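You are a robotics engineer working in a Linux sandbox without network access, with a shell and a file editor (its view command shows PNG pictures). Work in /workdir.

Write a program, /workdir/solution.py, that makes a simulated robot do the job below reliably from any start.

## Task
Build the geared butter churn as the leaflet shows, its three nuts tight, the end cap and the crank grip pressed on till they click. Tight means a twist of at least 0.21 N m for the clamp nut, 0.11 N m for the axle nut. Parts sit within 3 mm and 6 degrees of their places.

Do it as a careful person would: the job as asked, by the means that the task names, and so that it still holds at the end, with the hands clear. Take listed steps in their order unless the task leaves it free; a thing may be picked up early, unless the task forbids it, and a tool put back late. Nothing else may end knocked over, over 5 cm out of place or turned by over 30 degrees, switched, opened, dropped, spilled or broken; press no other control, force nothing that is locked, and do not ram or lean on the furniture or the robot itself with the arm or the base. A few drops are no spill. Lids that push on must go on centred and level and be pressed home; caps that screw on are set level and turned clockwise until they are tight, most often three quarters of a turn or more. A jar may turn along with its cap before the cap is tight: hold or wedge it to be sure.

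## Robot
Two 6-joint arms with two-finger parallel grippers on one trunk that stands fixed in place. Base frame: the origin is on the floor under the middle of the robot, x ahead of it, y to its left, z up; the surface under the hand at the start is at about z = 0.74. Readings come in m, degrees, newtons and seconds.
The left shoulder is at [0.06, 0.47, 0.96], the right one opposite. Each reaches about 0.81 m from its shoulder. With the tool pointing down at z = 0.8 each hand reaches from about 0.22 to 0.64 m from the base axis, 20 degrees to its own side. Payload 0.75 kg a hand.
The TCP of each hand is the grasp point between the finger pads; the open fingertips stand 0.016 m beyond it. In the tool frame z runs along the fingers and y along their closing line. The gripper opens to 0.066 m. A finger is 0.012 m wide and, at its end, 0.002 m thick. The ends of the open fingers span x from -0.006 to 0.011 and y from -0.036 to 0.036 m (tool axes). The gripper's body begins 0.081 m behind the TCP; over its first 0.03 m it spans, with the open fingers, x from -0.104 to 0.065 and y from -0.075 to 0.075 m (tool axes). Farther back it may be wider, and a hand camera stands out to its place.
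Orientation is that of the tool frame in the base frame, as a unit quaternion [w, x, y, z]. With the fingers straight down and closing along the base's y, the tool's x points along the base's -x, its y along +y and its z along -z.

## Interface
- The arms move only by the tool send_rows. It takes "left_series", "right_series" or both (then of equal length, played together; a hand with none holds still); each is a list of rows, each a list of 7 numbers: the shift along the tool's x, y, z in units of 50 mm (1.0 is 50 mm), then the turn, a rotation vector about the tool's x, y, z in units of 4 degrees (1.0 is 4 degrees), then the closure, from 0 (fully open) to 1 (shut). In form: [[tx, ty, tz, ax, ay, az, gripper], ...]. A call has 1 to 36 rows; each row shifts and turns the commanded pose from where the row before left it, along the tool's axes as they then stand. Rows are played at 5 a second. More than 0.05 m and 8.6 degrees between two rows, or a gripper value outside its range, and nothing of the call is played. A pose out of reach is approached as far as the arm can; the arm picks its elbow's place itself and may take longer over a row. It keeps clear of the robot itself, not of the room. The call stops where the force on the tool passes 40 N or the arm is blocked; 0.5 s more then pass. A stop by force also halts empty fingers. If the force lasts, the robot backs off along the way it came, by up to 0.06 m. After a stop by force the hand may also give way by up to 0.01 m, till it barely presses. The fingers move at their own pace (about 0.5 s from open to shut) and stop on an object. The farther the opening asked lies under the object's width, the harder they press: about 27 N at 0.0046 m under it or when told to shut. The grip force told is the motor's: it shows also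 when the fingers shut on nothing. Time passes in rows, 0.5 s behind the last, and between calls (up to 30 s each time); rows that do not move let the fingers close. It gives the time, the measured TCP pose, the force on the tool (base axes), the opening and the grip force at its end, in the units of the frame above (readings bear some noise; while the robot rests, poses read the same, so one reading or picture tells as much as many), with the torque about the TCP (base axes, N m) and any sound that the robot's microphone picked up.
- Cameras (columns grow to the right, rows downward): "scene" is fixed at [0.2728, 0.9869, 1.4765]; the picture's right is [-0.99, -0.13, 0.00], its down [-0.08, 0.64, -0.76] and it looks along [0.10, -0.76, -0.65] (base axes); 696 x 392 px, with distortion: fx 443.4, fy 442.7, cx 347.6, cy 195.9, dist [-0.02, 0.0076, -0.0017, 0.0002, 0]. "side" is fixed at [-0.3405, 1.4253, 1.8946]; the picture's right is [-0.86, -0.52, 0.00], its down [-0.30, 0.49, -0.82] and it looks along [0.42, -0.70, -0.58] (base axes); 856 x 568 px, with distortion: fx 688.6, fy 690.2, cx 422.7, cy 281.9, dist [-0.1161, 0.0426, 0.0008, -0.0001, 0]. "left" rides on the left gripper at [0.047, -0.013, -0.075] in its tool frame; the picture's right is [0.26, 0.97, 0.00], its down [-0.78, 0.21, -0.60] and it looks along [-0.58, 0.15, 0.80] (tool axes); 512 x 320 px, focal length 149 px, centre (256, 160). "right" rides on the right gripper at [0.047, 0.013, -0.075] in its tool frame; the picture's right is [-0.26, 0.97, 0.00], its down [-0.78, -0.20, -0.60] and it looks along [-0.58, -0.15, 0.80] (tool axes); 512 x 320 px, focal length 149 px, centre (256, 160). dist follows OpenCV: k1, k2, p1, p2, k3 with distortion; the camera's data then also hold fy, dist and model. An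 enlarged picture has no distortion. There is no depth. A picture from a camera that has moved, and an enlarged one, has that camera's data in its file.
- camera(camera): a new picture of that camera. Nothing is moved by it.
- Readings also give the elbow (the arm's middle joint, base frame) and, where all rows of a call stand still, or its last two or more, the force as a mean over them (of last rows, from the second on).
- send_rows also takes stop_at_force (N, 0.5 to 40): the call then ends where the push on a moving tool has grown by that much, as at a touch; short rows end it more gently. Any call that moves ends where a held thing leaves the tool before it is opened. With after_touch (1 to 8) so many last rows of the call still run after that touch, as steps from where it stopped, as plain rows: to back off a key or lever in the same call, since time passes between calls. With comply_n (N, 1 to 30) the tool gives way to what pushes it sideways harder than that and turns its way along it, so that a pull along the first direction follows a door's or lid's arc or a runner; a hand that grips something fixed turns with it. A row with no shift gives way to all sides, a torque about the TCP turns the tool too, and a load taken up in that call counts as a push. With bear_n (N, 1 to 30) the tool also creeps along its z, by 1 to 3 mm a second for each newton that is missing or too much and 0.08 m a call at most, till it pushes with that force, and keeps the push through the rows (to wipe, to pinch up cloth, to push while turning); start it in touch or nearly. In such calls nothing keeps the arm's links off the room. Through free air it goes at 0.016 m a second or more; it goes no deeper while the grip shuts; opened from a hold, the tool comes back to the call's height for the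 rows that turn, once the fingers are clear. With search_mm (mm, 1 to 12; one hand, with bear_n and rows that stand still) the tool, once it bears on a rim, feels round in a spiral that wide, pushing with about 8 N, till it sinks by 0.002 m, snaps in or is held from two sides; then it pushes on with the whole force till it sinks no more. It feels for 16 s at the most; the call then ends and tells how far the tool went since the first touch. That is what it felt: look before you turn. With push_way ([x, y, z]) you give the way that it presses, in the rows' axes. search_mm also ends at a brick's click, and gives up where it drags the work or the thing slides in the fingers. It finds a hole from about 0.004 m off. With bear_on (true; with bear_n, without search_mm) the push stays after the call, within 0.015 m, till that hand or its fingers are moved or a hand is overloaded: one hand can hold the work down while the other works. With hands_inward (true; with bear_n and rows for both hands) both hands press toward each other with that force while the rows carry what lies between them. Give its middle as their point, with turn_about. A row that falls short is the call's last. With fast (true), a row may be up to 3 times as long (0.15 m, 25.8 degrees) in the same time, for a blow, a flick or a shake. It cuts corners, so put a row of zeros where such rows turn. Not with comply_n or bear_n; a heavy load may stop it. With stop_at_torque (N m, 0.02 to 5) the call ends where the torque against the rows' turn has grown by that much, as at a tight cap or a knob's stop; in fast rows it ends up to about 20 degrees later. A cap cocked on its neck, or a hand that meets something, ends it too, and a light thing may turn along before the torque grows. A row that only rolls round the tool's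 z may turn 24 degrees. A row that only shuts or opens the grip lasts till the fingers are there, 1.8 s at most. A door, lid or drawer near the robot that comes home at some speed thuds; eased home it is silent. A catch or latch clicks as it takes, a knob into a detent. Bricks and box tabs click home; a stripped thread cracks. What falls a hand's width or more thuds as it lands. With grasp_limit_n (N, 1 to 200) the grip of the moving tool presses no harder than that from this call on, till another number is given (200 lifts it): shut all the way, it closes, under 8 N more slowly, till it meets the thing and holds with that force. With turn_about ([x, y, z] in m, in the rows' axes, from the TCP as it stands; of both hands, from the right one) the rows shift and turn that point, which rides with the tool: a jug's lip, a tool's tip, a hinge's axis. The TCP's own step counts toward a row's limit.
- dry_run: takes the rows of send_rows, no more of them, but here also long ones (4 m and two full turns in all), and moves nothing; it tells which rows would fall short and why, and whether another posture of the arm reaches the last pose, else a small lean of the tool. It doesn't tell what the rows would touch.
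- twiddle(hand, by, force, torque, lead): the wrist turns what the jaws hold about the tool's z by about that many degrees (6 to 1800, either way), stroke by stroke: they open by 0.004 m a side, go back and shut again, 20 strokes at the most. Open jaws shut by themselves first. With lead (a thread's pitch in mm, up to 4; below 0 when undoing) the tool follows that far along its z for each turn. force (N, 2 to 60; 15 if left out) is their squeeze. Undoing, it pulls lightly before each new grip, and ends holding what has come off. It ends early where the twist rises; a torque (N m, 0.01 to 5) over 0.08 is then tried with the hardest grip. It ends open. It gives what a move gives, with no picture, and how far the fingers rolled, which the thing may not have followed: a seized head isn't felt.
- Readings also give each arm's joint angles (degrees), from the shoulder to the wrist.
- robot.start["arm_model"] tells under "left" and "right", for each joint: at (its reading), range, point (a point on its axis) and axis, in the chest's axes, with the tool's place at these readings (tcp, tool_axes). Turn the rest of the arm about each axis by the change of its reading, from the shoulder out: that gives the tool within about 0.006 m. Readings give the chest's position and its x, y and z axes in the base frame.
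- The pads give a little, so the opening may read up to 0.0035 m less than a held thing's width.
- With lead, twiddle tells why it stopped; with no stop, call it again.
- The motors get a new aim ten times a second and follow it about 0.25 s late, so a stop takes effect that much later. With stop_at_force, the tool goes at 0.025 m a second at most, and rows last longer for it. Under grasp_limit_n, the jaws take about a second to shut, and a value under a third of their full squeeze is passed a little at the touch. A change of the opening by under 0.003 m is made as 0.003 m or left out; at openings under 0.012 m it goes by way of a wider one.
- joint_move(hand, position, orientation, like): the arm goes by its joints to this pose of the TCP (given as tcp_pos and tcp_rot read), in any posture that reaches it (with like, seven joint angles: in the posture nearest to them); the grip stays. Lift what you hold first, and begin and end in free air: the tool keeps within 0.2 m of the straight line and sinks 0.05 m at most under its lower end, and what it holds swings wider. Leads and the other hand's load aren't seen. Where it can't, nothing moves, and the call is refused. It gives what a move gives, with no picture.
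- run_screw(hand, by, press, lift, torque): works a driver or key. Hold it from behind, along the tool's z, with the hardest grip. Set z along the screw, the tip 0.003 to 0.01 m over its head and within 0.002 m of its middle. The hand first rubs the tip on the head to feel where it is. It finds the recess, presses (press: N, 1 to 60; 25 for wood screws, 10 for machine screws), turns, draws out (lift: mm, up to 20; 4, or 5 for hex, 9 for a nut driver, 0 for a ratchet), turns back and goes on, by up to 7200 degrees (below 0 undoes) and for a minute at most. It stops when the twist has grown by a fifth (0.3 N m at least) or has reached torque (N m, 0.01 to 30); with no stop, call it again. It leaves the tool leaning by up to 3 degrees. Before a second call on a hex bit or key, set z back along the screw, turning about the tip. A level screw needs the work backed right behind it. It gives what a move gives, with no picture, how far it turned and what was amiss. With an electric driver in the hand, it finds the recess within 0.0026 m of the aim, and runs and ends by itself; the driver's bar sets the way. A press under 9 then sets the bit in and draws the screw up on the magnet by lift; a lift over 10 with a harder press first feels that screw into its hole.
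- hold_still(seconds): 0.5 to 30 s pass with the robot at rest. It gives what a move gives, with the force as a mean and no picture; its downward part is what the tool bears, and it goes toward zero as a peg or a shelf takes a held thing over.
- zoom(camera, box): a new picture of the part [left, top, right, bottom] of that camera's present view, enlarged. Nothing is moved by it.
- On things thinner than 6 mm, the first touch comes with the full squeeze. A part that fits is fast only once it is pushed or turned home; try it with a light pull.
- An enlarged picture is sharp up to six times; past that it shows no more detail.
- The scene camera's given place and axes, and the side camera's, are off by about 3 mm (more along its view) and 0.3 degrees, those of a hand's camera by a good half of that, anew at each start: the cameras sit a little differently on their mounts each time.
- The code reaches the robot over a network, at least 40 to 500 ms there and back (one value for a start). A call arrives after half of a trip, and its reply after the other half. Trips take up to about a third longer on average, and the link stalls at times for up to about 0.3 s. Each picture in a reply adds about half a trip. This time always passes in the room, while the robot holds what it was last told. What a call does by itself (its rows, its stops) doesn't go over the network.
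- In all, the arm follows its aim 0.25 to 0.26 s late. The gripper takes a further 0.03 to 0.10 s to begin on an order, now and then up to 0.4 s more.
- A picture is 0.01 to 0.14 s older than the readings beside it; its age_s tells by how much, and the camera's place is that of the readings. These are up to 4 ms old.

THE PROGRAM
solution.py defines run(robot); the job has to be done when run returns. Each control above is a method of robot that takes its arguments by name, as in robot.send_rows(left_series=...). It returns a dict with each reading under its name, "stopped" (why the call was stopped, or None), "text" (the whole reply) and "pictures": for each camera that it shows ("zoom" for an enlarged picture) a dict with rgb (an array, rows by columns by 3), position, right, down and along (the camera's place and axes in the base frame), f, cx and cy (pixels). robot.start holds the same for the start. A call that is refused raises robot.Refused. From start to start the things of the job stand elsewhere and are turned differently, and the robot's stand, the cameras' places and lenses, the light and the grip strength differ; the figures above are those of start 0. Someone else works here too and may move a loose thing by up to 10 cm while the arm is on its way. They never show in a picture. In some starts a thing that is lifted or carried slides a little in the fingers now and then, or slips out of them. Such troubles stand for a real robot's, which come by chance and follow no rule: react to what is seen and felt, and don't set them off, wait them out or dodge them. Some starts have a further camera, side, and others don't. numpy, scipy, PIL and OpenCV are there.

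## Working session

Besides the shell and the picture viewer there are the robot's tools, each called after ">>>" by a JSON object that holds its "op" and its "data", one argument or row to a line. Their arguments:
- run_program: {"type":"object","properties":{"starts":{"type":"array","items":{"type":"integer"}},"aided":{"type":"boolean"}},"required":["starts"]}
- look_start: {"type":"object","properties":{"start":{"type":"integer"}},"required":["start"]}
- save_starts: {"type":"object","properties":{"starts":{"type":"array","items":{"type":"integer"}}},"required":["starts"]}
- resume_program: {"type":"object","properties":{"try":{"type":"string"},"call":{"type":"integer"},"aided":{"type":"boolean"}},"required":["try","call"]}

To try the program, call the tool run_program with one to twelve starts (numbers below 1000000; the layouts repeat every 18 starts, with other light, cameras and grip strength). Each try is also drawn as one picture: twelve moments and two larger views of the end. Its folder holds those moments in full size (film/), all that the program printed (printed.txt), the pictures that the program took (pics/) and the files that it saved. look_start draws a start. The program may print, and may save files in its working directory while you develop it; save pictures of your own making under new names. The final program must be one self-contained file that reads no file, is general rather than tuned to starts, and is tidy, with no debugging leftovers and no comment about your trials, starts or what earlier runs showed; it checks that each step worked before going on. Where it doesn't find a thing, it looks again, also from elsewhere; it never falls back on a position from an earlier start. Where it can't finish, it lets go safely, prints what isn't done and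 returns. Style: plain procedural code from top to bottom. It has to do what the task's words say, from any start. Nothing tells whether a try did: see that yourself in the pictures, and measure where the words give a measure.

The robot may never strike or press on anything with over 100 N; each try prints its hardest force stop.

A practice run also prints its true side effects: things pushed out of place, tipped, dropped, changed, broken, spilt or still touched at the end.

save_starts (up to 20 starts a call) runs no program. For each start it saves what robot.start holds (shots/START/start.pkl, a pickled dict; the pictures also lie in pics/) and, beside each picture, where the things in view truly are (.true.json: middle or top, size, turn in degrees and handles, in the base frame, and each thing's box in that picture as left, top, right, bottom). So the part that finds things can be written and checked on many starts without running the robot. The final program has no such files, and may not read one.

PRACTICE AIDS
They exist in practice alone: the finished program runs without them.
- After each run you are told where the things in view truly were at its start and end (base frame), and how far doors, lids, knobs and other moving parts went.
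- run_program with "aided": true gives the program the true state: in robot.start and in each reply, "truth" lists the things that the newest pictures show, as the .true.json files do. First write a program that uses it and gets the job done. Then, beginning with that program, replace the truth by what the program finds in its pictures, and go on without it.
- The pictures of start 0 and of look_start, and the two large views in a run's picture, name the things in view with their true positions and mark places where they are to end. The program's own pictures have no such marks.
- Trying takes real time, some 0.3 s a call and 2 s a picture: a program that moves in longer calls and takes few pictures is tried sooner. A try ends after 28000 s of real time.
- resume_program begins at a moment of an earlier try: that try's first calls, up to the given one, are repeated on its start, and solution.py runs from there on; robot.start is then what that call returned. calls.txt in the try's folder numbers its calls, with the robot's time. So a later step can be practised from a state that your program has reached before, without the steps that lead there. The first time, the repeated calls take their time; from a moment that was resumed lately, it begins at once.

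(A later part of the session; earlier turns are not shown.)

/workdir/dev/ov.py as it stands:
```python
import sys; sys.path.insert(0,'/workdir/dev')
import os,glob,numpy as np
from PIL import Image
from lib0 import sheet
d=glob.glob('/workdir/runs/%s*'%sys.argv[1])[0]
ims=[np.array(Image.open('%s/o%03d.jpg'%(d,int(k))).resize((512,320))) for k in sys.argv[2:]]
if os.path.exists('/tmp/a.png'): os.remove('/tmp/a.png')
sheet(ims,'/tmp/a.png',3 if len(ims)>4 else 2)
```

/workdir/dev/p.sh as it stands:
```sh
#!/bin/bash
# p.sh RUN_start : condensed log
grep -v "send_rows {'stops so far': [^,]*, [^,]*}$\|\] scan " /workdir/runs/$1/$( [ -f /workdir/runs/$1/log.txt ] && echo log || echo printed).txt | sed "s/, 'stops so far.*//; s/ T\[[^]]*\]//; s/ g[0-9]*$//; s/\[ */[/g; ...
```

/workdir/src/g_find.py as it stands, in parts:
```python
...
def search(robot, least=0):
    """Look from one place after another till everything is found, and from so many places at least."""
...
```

```bash
cd /workdir; awk -F'[[ ]' '$2>=681 && $2<=724' runs/037_start34/v.txt | cut -c1-150 | head -24; echo; awk -F'[[ ]' '$2>=762 && $2<=780' runs/037_start37/v.txt | cut -c1-150 | head -14; dev/p.sh 037_start38 130 | grep -B2 -A5 "isn't in" | head -12
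```

```text
[681 999s]  o159 left clamp nut 2 m0.54 n1766 z5.5 d [-0.3  0.3 -0.3 -0.   0.   0.1] s0
[681 999s] seated clamp nut 2 [-0.2  0.1  1. ] 0.3 deg  err [ 1.  5. -1.] yaw 39/156 tilt 0/0
[681 999s]   truth clamp nut [0.417, 0.25, 0.882] yaw 126.0 tilt 0 [0.874, 0.89]
[681 999s]   truth clamp nut [0.436, 0.107, 0.882] yaw 156.0 tilt 0 [0.874, 0.89]
[681 999s] STEP 9 bush real 1481
[684 1006s]  o160 left bush m0.75 n1368 z5.3 d [ 0.4 -1.4 -0.8 -0.1  0.1 -1.6] s3
[686 1009s]  o161 left bush m0.74 n1805 z6.0 d [ 0.1  0.1 -0.1 -0.   0.  -0.1] s0
[698 1024s]  o162 left bush m0.74 n1562 z4.6 d [ 0.1  0.  -0.4  0.1 -0.2  1. ] s0
[698 1024s] took left bush tilt 1 in hand [-1.7 -0.1 -5.2  0.2 -0.2 -0.9] w21.8
[700 1029s]  o163 left bush m0.74 n1573 z4.6 d [-0.   0.   0.1  0.  -0.   0. ] s0
[701 1029s]  o164 left paddle m0.54 n298 z4.7 d [-1.  -0.1 -0.3  0.  -0.   0. ] s1
[702 1029s]  o165 left gear plate m0.62 n1245 z2.2 d [ 1.2  0.1  0.8 -0.   0.  -0.6] s10
[704 1033s]  o166 left bush m0.75 n1570 z4.6 d [-0.   0.   0.   0.   0.   0.1] s0
[705 1033s]  o167 left paddle m0.47 n260 z4.5 d [-0.1  0.2 -0.1 -0.   0.   0. ] s0
[706 1033s]  o168 left gear plate m0.56 n1328 z2.3 d [ 0.5  0.3 -0.1  0.1  0.1 -0.1] s3
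[712 1044s]   wriggle 6 sank 5.8 [ 0.6  1.1 30.6] F[1.8, -1.5, 0.6] T[0.0, 0.04, -0.05] w21.8 g33
[717 1053s]   wriggle 6 sank 5.0 [ 2.4  2.1 11.1] F[-1.7, 2.1, -0.4] T[-0.01, 0.0, -0.08] w21.8 g33
[721 1060s]   wriggle 6 sank -0.1 [1.1 0.8 5.1] F[-2.9, 2.7, 5.2] T[0.08, 0.04, -0.13] w21.8 g33
[722 1063s]   wriggle 11 sank 0.2 [0.7 0.7 4.9] F[1.7, -2.4, 13.3] T[0.04, 0.21, -0.09] w21.8 g33
[722 1063s] lower bush from 43.0 [-0.8  0.6  4.9  0.1  0.2 -0.1] F[1.7, -2.4, 13.3] T[0.04, 0.21, -0.09] w21.8 g33
[724 1064s]  o169 left bush m0.74 n1365 z4.6 d [-0.   0.   0.1  0.  -0.  -0. ] s1

[762 985s]  o170 right small gear m0.55 n1621 z3.8 d [ 2.1 -1.4  0.4 -0.2 -0.1 -0.2] s1
[762 985s] set down small gear [ 4.9  0.4  0.  -0.  -0.  -0.2] [365.  40.] err [-3.  5.  0.] yaw 91/1 tilt 0/0
[766 999s]  o171 left small gear m0.63 n1678 z4.3 d [ 8.5  0.3 -2.   0.1  0.   0.2] s22
[766 999s]     wide m0.64 [ 8.5  0.3 -2.1  0.2  0.2  0.2]
[767 999s] tell_apart small gear left 0.66 0 [0.05 0.05 0.66]
[769 1001s]  o172 left small gear m0.59 n2631 z6.0 d [ 0.2  0.2 -0.6  0.1  0.2  0. ] s4
[775 1008s]  o173 left small gear m0.39 n1991 z3.9 d [ 0.5  0.3 -0.1 -0.3  0.1  0.1] s0
[776 1008s]  o174 left small gear m0.40 n1523 z2.9 d [ 0.5  0.3 -0.  -0.3 -0.1  0.1] s0
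[776 1008s] RECOVER
[780 1018s]  o175 left small gear m0.52 n1991 z3.9 d [ 0.6  0.2 -0.2 -0.   0.1  0. ] s0
[54 51s] surveyed []
[54 51s] STEP 0 real 136
Setback: the clamp nut 1 isn't in the fingers
[68 77s] RECOVER
[90 104s] took left clamp nut 1 tilt 9 in hand [-0.1 0. -0.1 -0.2 -0.1 -0.3] w26.9
[99 117s] set down clamp nut 1 [0.5 0.4 -0. 0. 0. 0.2] [520. 400.] err [-2. 2. -0.] yaw 16/-97 tilt 0/0
[112 133s] took left bush tilt -1 in hand [0. 0. 0. 0.1 -0.5 1. ] w23.0
[121 144s] set down bush [0.4 -0.8 0. -0. -0. -0.3] [360. 39.] err [-3. 2. 0.] yaw -2/42 tilt 0/0
```

```bash
cd /workdir; awk -F'[[ ]' '$2>=55 && $2<=80' runs/037_start38/v.txt | cut -c1-150 | grep -v scan | head -12; python3 - <<'E'
import re,glob,collections,numpy as np
D=collections.defaultdict(list)
for f in glob.glob('/workdir/runs/03[57]_start*/v.txt'):
    L=open(f).read().split('\n')
    for l,nx in zip(L,L[1:]):
        m=re.search(r' o(\d+) (left|right) ([a-z ]+?)(?: \d)? m([\d.]+) n(\d+)',l)
        if m:
            v=float(m[4]); w=re.search(r'wide m([\d.]+)',nx)
            if w: v=max(v,float(w[1]))
            D[m[3]].append((v,f[-13:-6],m[1],m[5]))
for k,v in D.items():
    a=np.array([x[0] for x in v]); print('%-11s n%4d'%(k,len(a)),np.percentile(a,[1,3,10,50]).round(2),' '.join('%.2f:%s/%s'%(x[0],x[1][-2:],x[2]) for x in sorted(v) if x[0]<{'jar':0.3,'gear plate':0.39}.get(k,0.46))[:150])
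E
```

```text
[58 66s]  o47 left clamp nut 1 m0.58 n1371 z4.2 d [-3.7 11.9  0.2  0.2  0.1 -0.2] s38
[58 66s]     wide m0.59 [-3.9 11.9  0.6  0.1  0.  -4.5]
[61 69s]  o48 left clamp nut 1 m0.00 n1803 z6.0 d [ 0.2 -0.1  0.1 -0.   0.  -0. ] s0
[68 77s] RECOVER
[74 85s] identify scene clamp nut 1 [567. 138.] err [-2.  1.  0.] yaw -4/-114 tilt 0/0  72
[77 92s]  o50 left clamp nut 1 m0.55 n1355 z4.6 d [ 4.7  6.1  0.1 -0.  -0.1  2.6] s6
[79 94s]  o51 left clamp nut 1 m0.52 n2028 z6.0 d [-0.2  0.1 -0.   0.1  0.1  0.1] s1
stand       n 381 [0.53 0.58 0.62 0.71] 
end cap     n 171 [0.02 0.03 0.81 0.88] 0.00:33/319 0.01:29/138 0.02:29/197 0.02:33/34 0.03:29/257 0.03:31/32 0.04:29/157 0.05:29/216 0.05:29/97 0.06:29/183 0.07:29/243 0.09:29/124
clamp nut   n 848 [0.   0.   0.5  0.54] 0.00:28/199 0.00:28/204 0.00:30/212 0.00:31/129 0.00:31/216 0.00:32/211 0.00:33/222 0.00:33/227 0.00:34/244 0.00:36/187 0.00:36/192 0.00:37/210 0.00:3
jar         n 318 [0.27 0.45 0.51 0.61] 0.13:33/36 0.26:32/36 0.26:38/40 0.27:40/40 0.29:28/32
gear plate  n 527 [0.32 0.49 0.53 0.66] 0.12:39/49 0.18:35/97 0.20:42/39 0.22:34/45 0.27:29/85 0.32:31/214 0.33:40/219
seal ring   n 207 [0.   0.76 0.8  0.85] 0.00:35/105 0.00:35/170 0.00:35/232 0.01:30/88 0.13:32/30
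small gear  n 270 [0.  0.  0.  0.6] 0.00:28/200 0.00:28/205 0.00:30/214 0.00:30/219 0.00:31/213 0.00:31/218 0.00:32/207 0.00:32/212 0.00:33/224 0.00:33/229 0.00:33/35 0.00:36/189 0.00:36
paddle      n 334 [0.   0.   0.   0.64] 0.00:28/186 0.00:30/109 0.00:30/112 0.00:30/205 0.00:31/108 0.00:31/185 0.00:31/197 0.00:32/100 0.00:32/181 0.00:32/193 0.00:32/97 0.00:33/193 0.00:33
bush        n 218 [0.1  0.63 0.66 0.71] 0.00:42/36 0.06:40/45 0.10:32/32 0.12:33/318 0.12:42/41 0.15:40/37
large gear  n 248 [0.63 0.65 0.66 0.7 ] 0.10:39/50
axle nut    n 373 [0.22 0.45 0.48 0.54] 0.00:35/103 0.00:35/168 0.00:35/230 0.00:35/36 0.30:35/199 0.36:35/261 0.44:31/235 0.45:30/61 0.45:37/220 0.45:38/222 0.45:39/64 0.45:40/227
crank grip  n 278 [0.42 0.72 0.76 0.82] 0.00:45/137 0.00:45/200 0.00:45/264
leaflet     n   2 [0.01 0.02 0.07 0.36] 0.00:44/40
```

```bash
cd /workdir; python3 - <<'E'
import re,glob,collections,numpy as np
D=collections.defaultdict(list)
for f in glob.glob('/workdir/runs/03[457]_start*/v.txt'):
    L=[l for l in open(f).read().split('\n') if 'wide' not in l and 'tell_apart' not in l]
    for k,l in enumerate(L):
        if ' took ' in l:
            ms=[re.search(r' o(\d+) (left|right) ([a-z ]+?)(?: \d)? m([\d.]+) n(\d+)',x) for x in L[k-3:k]]
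            if all(ms): D[ms[0][3]].append([float(m[4]) for m in ms])
for k,v in D.items():
    v=np.array(v); print('%-11s'%k,len(v),'second look',np.sort(v[:,1])[:4],'held',np.sort(v[:,2])[:4])
E
python3 dev/ov.py 037_start37 172 173 175 176
```

```text
clamp nut   64 second look [0.45 0.45 0.45 0.45] held [0.49 0.5  0.5  0.5 ]
small gear  27 second look [0.41 0.42 0.48 0.49] held [0.43 0.43 0.44 0.44]
jar         36 second look [0.46 0.49 0.5  0.53] held [0.25 0.39 0.44 0.45]
paddle      25 second look [0.62 0.63 0.63 0.64] held [0.65 0.66 0.66 0.66]
seal ring   34 second look [0.83 0.83 0.84 0.84] held [0.8  0.81 0.81 0.82]
gear plate  42 second look [0.3  0.61 0.62 0.62] held [0.19 0.23 0.58 0.61]
bush        28 second look [0.64 0.66 0.66 0.66] held [0.62 0.68 0.68 0.68]
end cap     28 second look [0.84 0.84 0.85 0.85] held [0.81 0.82 0.83 0.83]
large gear  31 second look [0.66 0.67 0.68 0.69] held [0.66 0.66 0.66 0.67]
axle nut    36 second look [0.45 0.45 0.45 0.45] held [0.49 0.49 0.51 0.51]
crank grip  67 second look [0.72 0.73 0.75 0.75] held [0.38 0.61 0.64 0.65]
```

View /tmp/a.png

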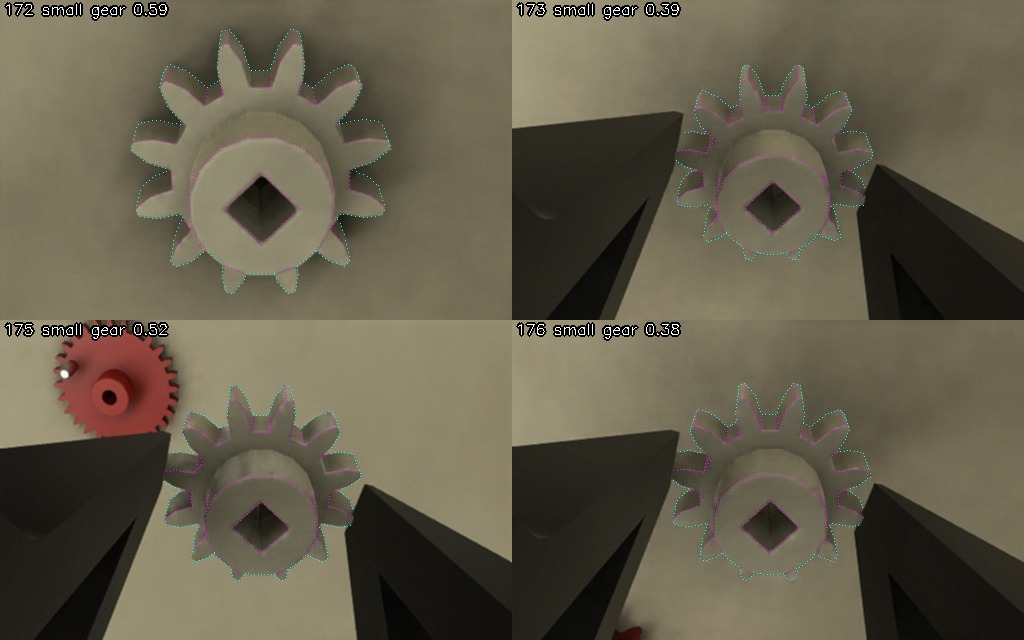

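```bash
cd /workdir && wc -l src/* && cat src/h_plan.py
```

```text
   90 src/a_geo.py
  154 src/b_shapes.py
  238 src/c_fit.py
  142 src/d_belief.py
  244 src/e_move.py
  108 src/f_look.py
  255 src/g_find.py
  327 src/h_plan.py
  158 src/i_handle.py
  337 src/j_mount.py
   88 src/k_main.py
 2141 total


# ---------------------------------------------------------------- choosing holds

# For each kind: how high the fingertips go on it and how wide it is there (mm), and the turns of the hand that suit it.
ANY_TURN = range(0, 360, 15)
HOLDS = {
    "jar": (88, 3.3, ANY_TURN),
    "paddle": (112, 8, ANY_TURN),
    "seal ring": (5, 9.6, ANY_TURN),
    "gear plate": (15, 22, (0, 15, 30, 150, 165, 180, 195, 210, 330, 345)),
    "clamp nut": (4.5, 27.4, ANY_TURN),
    "bush": (7.5, 23.8, ANY_TURN),
    "small gear": (10, 18, ANY_TURN),
    "end cap": (3.5, 15.7, ANY_TURN),
    "large gear": (14, 22, (45, 60, 75, 90, 105, 120, 135, 225, 240, 255, 270, 285, 300, 315)),
    "axle nut": (4.5, 24.6, ANY_TURN),
    "crank grip": (30, 23, ANY_TURN),
}
WALLS = {"jar": 48.35, "seal ring": 47.2}
TILTS = (0, 10, 20, 30, 38, 44, 49, 52, -10, -20, -30)
HOVER = 0.045


def open_for(part):
    return min(HOLDS[kind(part)][1] + 18, 66) * MM


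def tool_on(point, yaw, tilt, forward=2.5):
    """The tool's pose with the point between the fingertips, leaning about their closing line."""
    R = about_z(yaw) @ about_y(-tilt) @ DOWN
    lift = 4 * np.cos(np.radians(tilt)) + 5 * abs(np.sin(np.radians(tilt)))
    return frame(R, np.array(point) + UP * lift * MM - R @ (forward * MM, 0, 12 * MM))


def lean_cost(tilt):
    return abs(tilt) / 25 + 0.4 * (tilt < 0)


def upright_holds(name):
    """Each hold on an upright part as (cost, lean, pose of the tool in the part's axes)."""
    tip, _, yaws = HOLDS[name]
    holds = []
    for yaw in yaws:
        spots = [about_z(yaw)[:2, 1] * WALLS[name] * side for side in (1, -1)] if name in WALLS else \
            [(0, AXLE * (name == "gear plate"))]
        askew = abs(wrap(yaw, 180)) / 40 if name == "gear plate" else 0
        holds += [(lean_cost(tilt) + askew, tilt, tool_on(np.r_[spot, tip] * MM, yaw, tilt, 1.0 if "nut" in name and not tilt else 2.5))
                  for spot in spots for tilt in TILTS]
    return holds


UPRIGHT_HOLDS = {name: upright_holds(name) for name in HOLDS}


def upright(part):
    return world(part)[2, 2] > 0.85


def holds_on(part):
    """The holds on the part as it stands or lies now."""
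    name, pose = kind(part), world(part)
    if upright(part):
        return UPRIGHT_HOLDS[name]
    waist = carry(pose, (0, 0, (HOLDS[name][0] + 5) * MM))
    waist[2] = max(waist[2] - 5 * MM, TABLE + 2 * MM)
    yaws = ANY_TURN if pose[2, 2] < -0.85 else heading(pose[:3, 2]) + np.array([0, 180])
    return [(lean_cost(tilt), tilt, inverse(pose) @ tool_on(waist + about_z(yaw)[:, 1] * WALLS.get(name, 0) * MM, yaw, tilt))
            for yaw in yaws for tilt in TILTS + (-40,)]


def strain(q):
    """How awkward a posture is; infinite if the arm can't take it."""
    cramp = max(q[1] - 67, 0) / 3 + max(55 - q[2], 0) / 25 + max(q[4] - 105, 0) / 25
    return abs(q[5]) / 150 + abs(q[3]) / 90 + cramp if allowed(q) else np.inf


def tightness(hand, tool, opening, cloud):
    """How close the hand comes to things on its way down to the pose; infinite if too close."""
    room = min(clearance(hand, within_reach(hand, raised(tool, h)), opening, cloud) for h in (0, 0.025, 0.06))
    return max(0.018 - room, 0) / 0.007 if room > 0.005 else np.inf


def cheapest(options, further, limit=np.inf):
    """The option, a tuple that begins with its cost, that is cheapest once the dearer test is added."""
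    best = None
    for option in sorted(options, key=lambda o: o[0]):
        if option[0] >= limit:
            break
        cost = option[0] + further(option)
        if cost < limit:
            best, limit = (cost,) + option[1:], cost
    return best


def ways_to_take(part):
    """Each (cost, hand, lean, hold) with which an arm reaches the part."""
    ways = [(cost + strain(joints_for(hand, world(part) @ hold)), hand, tilt, hold) for cost, tilt, hold in holds_on(part) for hand in HANDS]
    return [way for way in ways if way[0] < np.inf]


def best_way(part, ways, cloud):
    return cheapest(ways, lambda o: tightness(o[1], world(part) @ o[3], open_for(part), cloud)) or (np.inf,)


def stretch(hand, points):
    """How far out from the shoulder the points lie, seen from above."""
    return np.linalg.norm(np.asarray(points)[..., :2] - ARM[hand]["shoulder"][:2, 3], axis=-1)


# ---------------------------------------------------------------- planning the assembly

# For each part: what it goes on and its place there, then the heights above that place (mm) at which it
# first passes something, at which it begins to fit closely, and at which it rests before it is screwed or pressed.
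SEATS = {
    "jar": ("stand", (0, 0, 14), 12, 12, 0),
    "paddle": ("jar", (0, 0, 6), 105, 40, 0),
    "seal ring": ("jar", (0, 0, 102), 55, 8, 0),
    "gear plate": ("stand", (0, 0, 121), 50, 19, 0),
    "clamp nut 1": ("stand", (ROD, 0, 134), 13, 13, 8),
    "clamp nut 2": ("stand", (-ROD, 0, 134), 13, 13, 8),
    "bush": ("gear plate", (0, 0, 6.6), 43, 43, 0),
    "small gear": ("paddle", (0, 0, 124), 27, 27, 0),
    "end cap": ("paddle", (0, 0, 144), 7, 7, 1.5),
    "large gear": ("gear plate", (0, AXLE, 23), 40, 40, 0),
    "axle nut": ("gear plate", (0, AXLE, 51.3), 11.7, 11.7, 7),
    "crank grip": ("large gear", (0, CRANK, 8), 38, 18, 1.5),
}
SEAT_TURNS = {"gear plate": (0, 180), "small gear": (0, 90, 180, 270)}


def seat_of(part, yaw):
    return standing(*np.array(SEATS[part][1]) * MM, yaw)


def later_trouble(part, pose):
    """How hard this pose of a part makes it to fit the ones that follow."""
    if part == "gear plate":
        return max(stretch("left", carry(pose, (0, AXLE * MM, 0))) - 0.48, 0) / 0.02
    if part == "large gear":
        pin = carry(pose, (0, CRANK * MM, 0))
        near = norm((pin - world("paddle")[:3, 3])[:2])
        return max(stretch("left", pin) - 0.5, 0) / 0.02 + max(0.07 - near, 0) / 0.01
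    return 0


def plan_mount(part, most_tilt=90):
    """The cheapest (cost, hold, yaw on the seat) for the left hand to take the part and fit it, or None."""
    if not upright(part):
        return None
    parent, here, cloud = world(SEATS[part][0]), world(part), obstacles([part])
    home = (parent @ seat_of(part, 0))[:3, 3]
    above = cloud[(cloud[:, 2] > home[2] + (HOLDS[kind(part)][0] + 3) * MM) & (np.hypot(*(cloud - home)[:, :2].T) > 0.01)]
    seats = [(yaw, parent @ seat_of(part, yaw)) for yaw in SEAT_TURNS.get(part, range(0, 360, 20))]

    def fitting(hold):
        options = [(strain(joints_for("left", raised(seat @ hold, SEATS[part][2] * MM))) + later_trouble(part, seat), yaw, seat @ hold)
                   for yaw, seat in seats]
        return cheapest(options, lambda o: tightness("left", o[2], (HOLDS[kind(part)][1] + 10) * MM, above)) or (np.inf,)

    options = [(cost + strain(joints_for("left", here @ hold)), hold) for cost, tilt, hold in holds_on(part)
               if abs(tilt) <= most_tilt * ("nut" not in part)]
    best = cheapest(options, lambda o: tightness("left", here @ o[1], open_for(part), cloud) + fitting(o[1])[0])
    return best and best + (fitting(best[1])[1],)


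# ---------------------------------------------------------------- planning moves on the table

SPOTS = np.array([(x, y, TABLE) for x in np.arange(0.26, 0.63, 0.02) for y in np.arange(-0.3, 0.63, 0.02)])
BASE = np.array([0.09, 0.062])
TRAIL = 0.16
CHURN = np.concatenate([CLOUDS["stand"], carry(seat_of("jar", 0), CLOUDS["jar"])] + [
    carry(seat_of("gear plate", yaw) @ T, CLOUDS[name])
    for yaw in (0, 180) for name, T in (("gear plate", np.eye(4)), ("large gear", seat_of("large gear", 0)))])


def room_map(outlines):
    """A function that tells how far points lie from all the outlines, seen from above."""
    free = np.full((400, 250), 255, np.uint8)
    for points in outlines:
        cv2.fillConvexPoly(free, cv2.convexHull(((points[:, :2] + (0, 0.7)) / 0.004).astype(np.int32)), 0)
    room = cv2.distanceTransform(free, cv2.DIST_L2, 5) * 0.004
    return lambda points: sample(room, (points[..., :2] + (0, 0.7)) / 0.004)


def ground_of(part, pose):
    """Points all over the part, seen from above."""
    cloud = carry(pose, CLOUDS[kind(part)])[:, :2]
    points = np.concatenate([cloud.mean(0) + (cloud - cloud.mean(0)) * share for share in (1, 0.7, 0.4, 0.1)])
    return level(points[np.unique(np.round(points / 0.008), axis=0, return_index=True)[1]], 0)


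def rests_for(part, hold):
    """The ways to rest the part from this hold, as (cost, pose over the origin): as it is, or turned toward upright."""
    R = world(part)[:3, :3]
    if upright(part):
        turns = [(0, swing(R[:, 2], UP))]
    elif R[2, 2] < -0.85:
        turns = [(18, np.eye(3))] + [(9, turn(R @ hold[:3, 1] * np.pi / 2 * way)) for way in (1, -1)]
    else:
        turns = [(9, np.eye(3)), (0, swing(R[:, 2], UP))]
    rests = []
    for cost, change in turns:
        lean = change @ R @ hold[:3, :3]
        if -0.72 < lean[2, 0] < 0.73 and lean[2, 2] < -0.6 or -0.78 < lean[2, 0] < 0 > lean[2, 2]:
            rest = frame(change @ R)
            rest[:3, 3] = -rest[:3, 2] * (1, 1, 0) * HEIGHT[kind(part)] / 2 - UP * carry(rest, CLOUDS[kind(part)])[:, 2].min()
            rests.append((cost, rest))
    return rests


def plan_move(part, track=()):
    """The cheapest (cost, hand, hold, place) that brings the part nearer to being fitted by the left hand, or None.
    A part that is in a hand already keeps its hold."""
    here, cloud = world(part), obstacles([part])
    things = [PLATFORM] + [carry(world(name), CLOUDS[kind(name)]) for name in known_things((part,) + HANDS)]
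    things += [carry(T, CHURN) for T in list(track) + [world("stand")]]
    room, headroom = room_map(things), room_map([p[p[:, 2] > TABLE + 0.07] for p in things if p[:, 2].max() > TABLE + 0.07])
    bother = np.linalg.norm(SPOTS - here[:3, 3], axis=1) + np.maximum(0.33 - SPOTS[:, 0], 0) / 0.07

    def placing(hand, hold):
        options = []
        for cost, rest in rests_for(part, hold):
            ground = ground_of(part, rest)
            for yaw in range(0, 360, 20):
                turned = frame(about_z(yaw)) @ rest
                tool = turned @ hold
                wrist = np.linalg.norm(SPOTS + carry(tool, (0, 0, -HAND_LENGTH)) - ARM[hand]["shoulder"][:3, 3], axis=1)
                handle, gaps = SPOTS + carry(tool, (0, 0, 0.012)), room(SPOTS[:, None] + ground @ about_z(yaw).T).min(1)
                far = stretch("left", handle)
                costs = cost + bother + np.maximum(far - 0.53, 0) / 0.03 + np.maximum(0.33 - far, 0) / 0.02
                costs += np.where(gaps > 0.015, np.maximum(0.045 - gaps, 0) / 0.025, np.inf) + np.maximum(0.09 - headroom(handle), 0) / 0.025
                costs += np.where(wrist < 0.587, np.maximum(wrist - 0.56, 0) / 0.03, np.inf)
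                for k in np.argsort(costs)[:12 if cost == 0 else 3]:
                    place = shift(*SPOTS[k]) @ turned
                    options.append((costs[k] + strain(joints_for(hand, raised(place @ hold, 0.01))), place))
        return cheapest(options, lambda o: tightness(hand, o[1] @ hold, open_for(part), cloud) + raising(o[1]), 25) or (np.inf,)

    def raising(place):
        if abs(place[2, 2]) > 0.5:
            return 0
        tools = [tool_on(place[:3, 3] + place[:3, 2] * 0.03, heading(place[:3, 2] * way), tilt) for way, tilt in ((-1, 44), (1, -40))]
        options = [(strain(joints_for(hand, T)), hand, T) for T in tools for hand in HANDS]
        return max((cheapest(options, lambda o: tightness(o[1], o[2], open_for(part), cloud)) or (np.inf,))[0] - 1.2, 0)

    groups = {}
    for way in ways_to_take(part):
        groups.setdefault((way[1], way[2], way[3][2, 2] > 0), []).append(way)
    holds = [(0, PARENT[part], 0, inverse(POSE[part]))] if PARENT[part] in HANDS else [best_way(part, ways, cloud) for ways in groups.values()]
    best = cheapest(holds, lambda o: placing(o[1], o[3])[0])
    return best and (best[0], best[1], best[3], placing(best[1], best[3])[1])


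def rods_of(pose):
    return carry(pose, [(ROD * MM, 0, 0), (-ROD * MM, 0, 0)])


def trailed(pose, rod, way, distance):
    """The stand's pose after one rod has been pulled so far along a heading; it follows like a trailer."""
    start = rods_of(pose)[rod]
    askew = np.radians(wrap(heading(start - pose[:3, 3]) - way))
    yaw = way + np.degrees(2 * np.arctan(np.tan(askew / 2) * np.exp(-distance / TRAIL)))
    return frame(about_z(yaw + 180 * rod), start + about_z(way)[:, 0] * distance - about_z(yaw)[:, 0] * ROD * MM)


def in_the_way(track, rod):
    """The loose parts that the stand or the hand would meet along these poses of the stand."""
    blockers = []
    for part in PARTS[1:]:
        if PARENT[part] is None:
            pose, radius = world(part), RADIUS[kind(part)] if upright(part) else HEIGHT[kind(part)]
            seen = np.array([carry(inverse(T), pose[:3, 3])[:2] for T in track])
            gaps = np.linalg.norm(np.maximum(np.abs(seen) - BASE, 0), axis=1) - radius
            to_hand = np.linalg.norm(seen - (ROD * MM * (1 - 2 * rod), 0), axis=1) - radius
            if gaps.min() < 0.018 or HEIGHT[kind(part)] > 0.1 and to_hand.min() < 0.06:
                blockers.append(part)
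    return blockers


def loose_near(pose):
    return [part for part in PARTS[1:] if PARENT[part] is None and norm((world(part) - pose)[:2, 3]) < 0.3]


def hindrance(part, ways, cloud):
    """How much harder the cloud makes it to take the part."""
    return min(best_way(part, ways, cloud)[0], 15) - min(best_way(part, ways, PLATFORM)[0], 15)


def hemmed_in(stand):
    """The loose parts that would be much harder to take once the churn stands at this pose."""
    return [part for part in loose_near(stand) if part in PARTS[4:] and hindrance(part, ways_to_take(part), carry(stand, CHURN)) > 1.1]


def plan_drag():
    """The cheapest (cost, rod, heading, track, parts in the way, tool's pose) to get the stand in reach, or None.
    A track of one pose means that the stand may stay."""
    here = world("stand")
    ways = {part: ways_to_take(part) for part in loose_near(here)}
    shut_off = [part for part in ways if hindrance(part, ways[part], carry(here, CLOUDS["stand"])) > 2]
    far = stretch("left", rods_of(here)).max()
    options = [(max(far - 0.54, 0) / 0.012, 0, 0, [here], [])] if far < 0.562 else []
    for rod in (0, 1):
        for way in range(40, 230, 10):
            if angle_between(rods_of(here)[rod] - here[:3, 3], about_z(way)[:, 0]) < 80:
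                track = [trailed(here, rod, way, d) for d in np.arange(0, 0.36, 0.015)]
                for k, end in enumerate(track[2:], 2):
                    far, edge = stretch("left", rods_of(end)).max(), carry(end, CLOUDS["stand"])[:, 0].min()
                    if edge > 0.24 and far > 0.42:
                        blockers = in_the_way(track[:k + 1], rod)
                        cost = 2 + max(far - 0.525, 0) / 0.012 + len(blockers) + 0.06 * k + max(0.33 - edge, 0) / 0.05
                        options.append((cost, rod, way, track[:k + 1], blockers))

    def holding(rod, way, track, blockers):
        if len(track) == 1:
            return 0, None
        cloud, others = obstacles(blockers), obstacles(blockers + ["stand"])
        pull = shift(*rods_of(track[-1])[rod] - rods_of(here)[rod])
        tools = [(tilt, tool_on(rods_of(here)[rod] + 0.072 * UP, way + side, tilt) @ shift(z=0.01))
                 for side in (90, -90) for tilt in (0, 10, 20, 30, 38)]
        return cheapest([(tilt / 50 + (strain(joints_for("left", T)) + strain(joints_for("left", pull @ T))) / 2, T) for tilt, T in tools],
                        lambda o: (tightness("left", o[1], 0.04, cloud) + tightness("left", pull @ o[1], 0.04, others)) / 2) or (np.inf,)

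    def hindering(track):
        return sum(hindrance(part, ways[part], carry(track[-1], CLOUDS["stand"])) for part in shut_off)

    best = cheapest(options, lambda o: holding(*o[1:])[0] + hindering(o[3]))
    return best and best + (holding(*best[1:])[1],)
```

```bash
cd /workdir && cat src/k_main.py && cat dev/xbase.py
```

```text
# ---------------------------------------------------------------- the job

STEPS = (
    ("the stand within reach", bring_stand),
    ("the jar in the stand", mount, "jar"),
    ("the paddle in the jar", mount, "paddle"),
    ("the seal ring on the jar", mount, "seal ring"),
    ("the gear plate on the rods", mount, "gear plate"),
    ("the first clamp nut on its rod", start_nut, "clamp nut 1", 2.5),
    ("the second clamp nut on its rod", start_nut, "clamp nut 2", 1.2),
    ("the first clamp nut tight", tighten, "clamp nut 1"),
    ("the second clamp nut tight", tighten, "clamp nut 2"),
    ("the bush in the plate", mount, "bush"),
    ("the small gear on the shaft", mount, "small gear"),
    ("the end cap clicked on", press_on, "end cap"),
    ("the large gear on the axle", mount, "large gear"),
    ("the axle nut on and tight", tighten, "axle nut"),
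    ("the crank grip clicked on", press_on, "crank grip"),
)


def draw_back(robot, hand):
    """Take the hand straight up from the work, with what it still holds or else open."""
    part = held_by(hand)
    set_opening(robot, hand, 0 if part else min(ARM[hand]["opening"] + 0.012, FULL_OPENING))
    if part and not gripping(hand, part):
        over_its_seat = hand == "left" and norm(off_seat(part)[:2]) < 25
        forget(part)
        set_opening(robot, hand, 0.03)
        if over_its_seat:
            rise(robot, hand, min(world(hand)[2, 3] + 0.04, 1.0))
            put(part, SEATS[part][0], raised(seat_under(part), SEATS[part][4] * MM), SEATED)
            inspect(robot, part)
    rise(robot, hand, 1.03)


def put_down(robot, hand):
    part = held_by(hand)
    if part:
        see_held(robot, hand, part)
        if not relocate(robot, part):
            raise Setback(f"there is no place to put the {part} down")


def recover(robot):
    for hand in HANDS:
        draw_back(robot, hand)
    search(robot)
    for hand in HANDS:
        put_down(robot, hand)


def persevere(robot, step, *arguments):
    """Do the step. After a setback free the hands, find what is lost and try again. Says whether it got done."""
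    patience, troubled = 14, False
    while patience > 0:
        try:
            if troubled:
                recover(robot)
            step(robot, *arguments)
            return True
        except (Setback, robot.Refused) as setback:
            print("Setback:", setback)
            patience, troubled = patience - (5 if isinstance(setback, Unseen) else 1), True
    return False


def withdraw(robot):
    """Leave nothing in the hands, and take them clear of the work."""
    for hand in HANDS:
        for action in (draw_back, put_down, draw_back, put_down, park):
            try:
                action(robot, hand)
            except (Setback, robot.Refused) as setback:
                print("Setback:", setback)


def run(robot):
    begin(robot.start)
    done = 0
    if persevere(robot, search, 2):
        while done < len(STEPS) and persevere(robot, *STEPS[done][1:]):
            done += 1
    withdraw(robot)
    for step in STEPS[done:]:
        print("Not done:", step[0])
def spy(name,after=None):
    f=globals()[name]
    def g(*a,**k):
        r=f(*a,**k); after(r,*a); return r
    globals()[name]=g
def tl(T): return angle_between(T[:3,2],-UP)*(1 if T[2,0]<0.01 else -1)
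def verr(part):
    L=[t for t in DEV['truth'] or [] if _N.get(t['name'],t['name'])==kind(part)]
    if not L: return ''
    T=world(part); c=carry(T,(0,9*MM*(part=='gear plate'),HEIGHT[kind(part)]/2)); t=min(L,key=lambda t:norm(c-t['centre']))
    return 'err %s yaw %.0f/%.0f tilt %.0f/%.0f'%(((c-t['centre'])*1e3).round(),heading(T[:3,0]),t['yaw'],angle_between(T[:3,2],UP),t['tilt'])
spy('lower',lambda r,robot,part,seat,top: log('lower',part,'from %.1f'%top,(gap(world(SEATS[part][0])@seat,world(part))*U6).round(1),force('left')))
spy('wriggle',lambda r,robot,part,seat,f: vlog('  wriggle %d sank %.1f'%(f,r),off_seat(part).round(1),force('left')))
spy('bear',lambda r,robot,poses,point,f: len(poses)<3 and log('  bear %d z %.1f'%(f,world('left')[2,3]*1e3),force('left')))
spy('take',lambda r,robot,hand,part,hold: log('took',hand,part,'tilt %.0f'%tl(world(hand)),'in hand',(gap(inverse(hold),POSE[part])*U6).round(1),'w%.1f'%(ARM[hand]['opening']*1e3)))
spy('set_down',lambda r,robot,hand,part,place: log('set down',part,(gap(place,world(part))*U6).round(1),(world(part)[:2,3]*1e3).round(),verr(part)))
spy('drag',lambda r,robot,rod,way,track,tool: log('dragged',way,'%d mm'%(15*len(track)-15),(gap(track[-1],world('stand'))*U6).round(1),(world('stand')[:2,3]*1e3).round(),verr('stand')))
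spy('inspect',lambda r,robot,part: (log('seated',part,off_seat(part).round(1),'%.1f deg'%angle_between(POSE[part][:3,2],UP),part in LOST and 'LOST' or '',verr(part)),tell(kind(part))))
spy('run_down',lambda r,robot,part,h,idle: log('run down',part,'%.1f'%height_over(part),'idle %.2f'%idle))
spy('grip_nut',lambda r,robot,part,*a: (vlog('nut',off_seat(part).round(1),force('left')),tell(kind(part))))
spy('twist_reading',lambda r,robot,d: (d<8 and d!=3 and print('%.0f'%(100*r),end=' '),vlog('   twist %.1f %.2f'%(d,r))))
spy('identify',lambda r,robot,camera,part,point: vlog('identify',camera,part,(point[:2]*1e3).round(),r and verr(part),DEV['fits']) or DEV.update(fits=''))
spy('search',lambda r,robot,*a: a and [vlog(' at',p,(world(p)[:2,3]*1e3).round(),verr(p)) for p in PARTS] and log('surveyed',[p for p in LOST]))
spy('scan',lambda r,robot,camera: log('scan',camera,'missing',missing()))
DEV['fits']=''
for _k,(_f,_t) in list(TELLTALES.items()): TELLTALES[_k]=((lambda f,k:lambda pic:(lambda s:(vlog('tell_apart',k,pic['camera'],'%.2f'%s[0],int(np.argmax(s)),np.sort(s)[-3:].round(2)),s)[1])(f(pic)))(_f,_k),_t)
_fit=fit
def fit(shape,pose,pics,*a,**k):
    f=_fit(shape,pose,pics,*a,**k)
    if sys._getframe(1).f_code.co_name in('identify','<listcomp>'):
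        DEV['fits']+=' %.0f'%(100*f['match'])
        if f['match']>0.4: show('id',pics,f)
    return f
_persevere=persevere
def persevere(robot,step,*a):
    names=[s[1:] for s in STEPS]
    if (step,)+a in names: DEV['step']=names.index((step,)+a); checkpoint('step%d'%DEV['step'],True); log('STEP',DEV['step'],*a,'real %.0f'%(time.time()-DEV['t0']))
    return _persevere(robot,step,*a)
_recover=recover
def recover(robot): checkpoint('rec%d'%DEV['calls'],True); log('RECOVER'); _recover(robot)
_run=run
def go(robot,f=None,last=99,mend=False):
    out=sys.stdout; sys.stdout=open('log.txt','w')
    try: go2(robot,f,last,mend)
    finally:
        sys.stdout.close(); sys.stdout=out; seen={}
        for l in open('log.txt'):
            if l.startswith(('Setback','Not done')) or 'thud' in l or 'crack' in l: l=l.strip().replace('Setback: ','')[:70]; seen[l]=seen.get(l,0)+1
        print('real %.0f; '%(time.time()-DEV['t0'])+'; '.join('%dx %s'%(n,l) for l,n in list(seen.items())[:9]))
def go2(robot,f,last,mend):
    robot=Rec(robot); DEV['verbose']=0; DEV['keep']=1
    if f is None and last==99: return _run(robot)
    if f: resume(f)
    else: begin(robot.start); persevere(robot,search,2); DEV['step']=0
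    if mend: recover(robot)
    for s in STEPS[DEV['step']:last+1]:
        if not persevere(robot,*s[1:]): break
    if last>=14: withdraw(robot)
```

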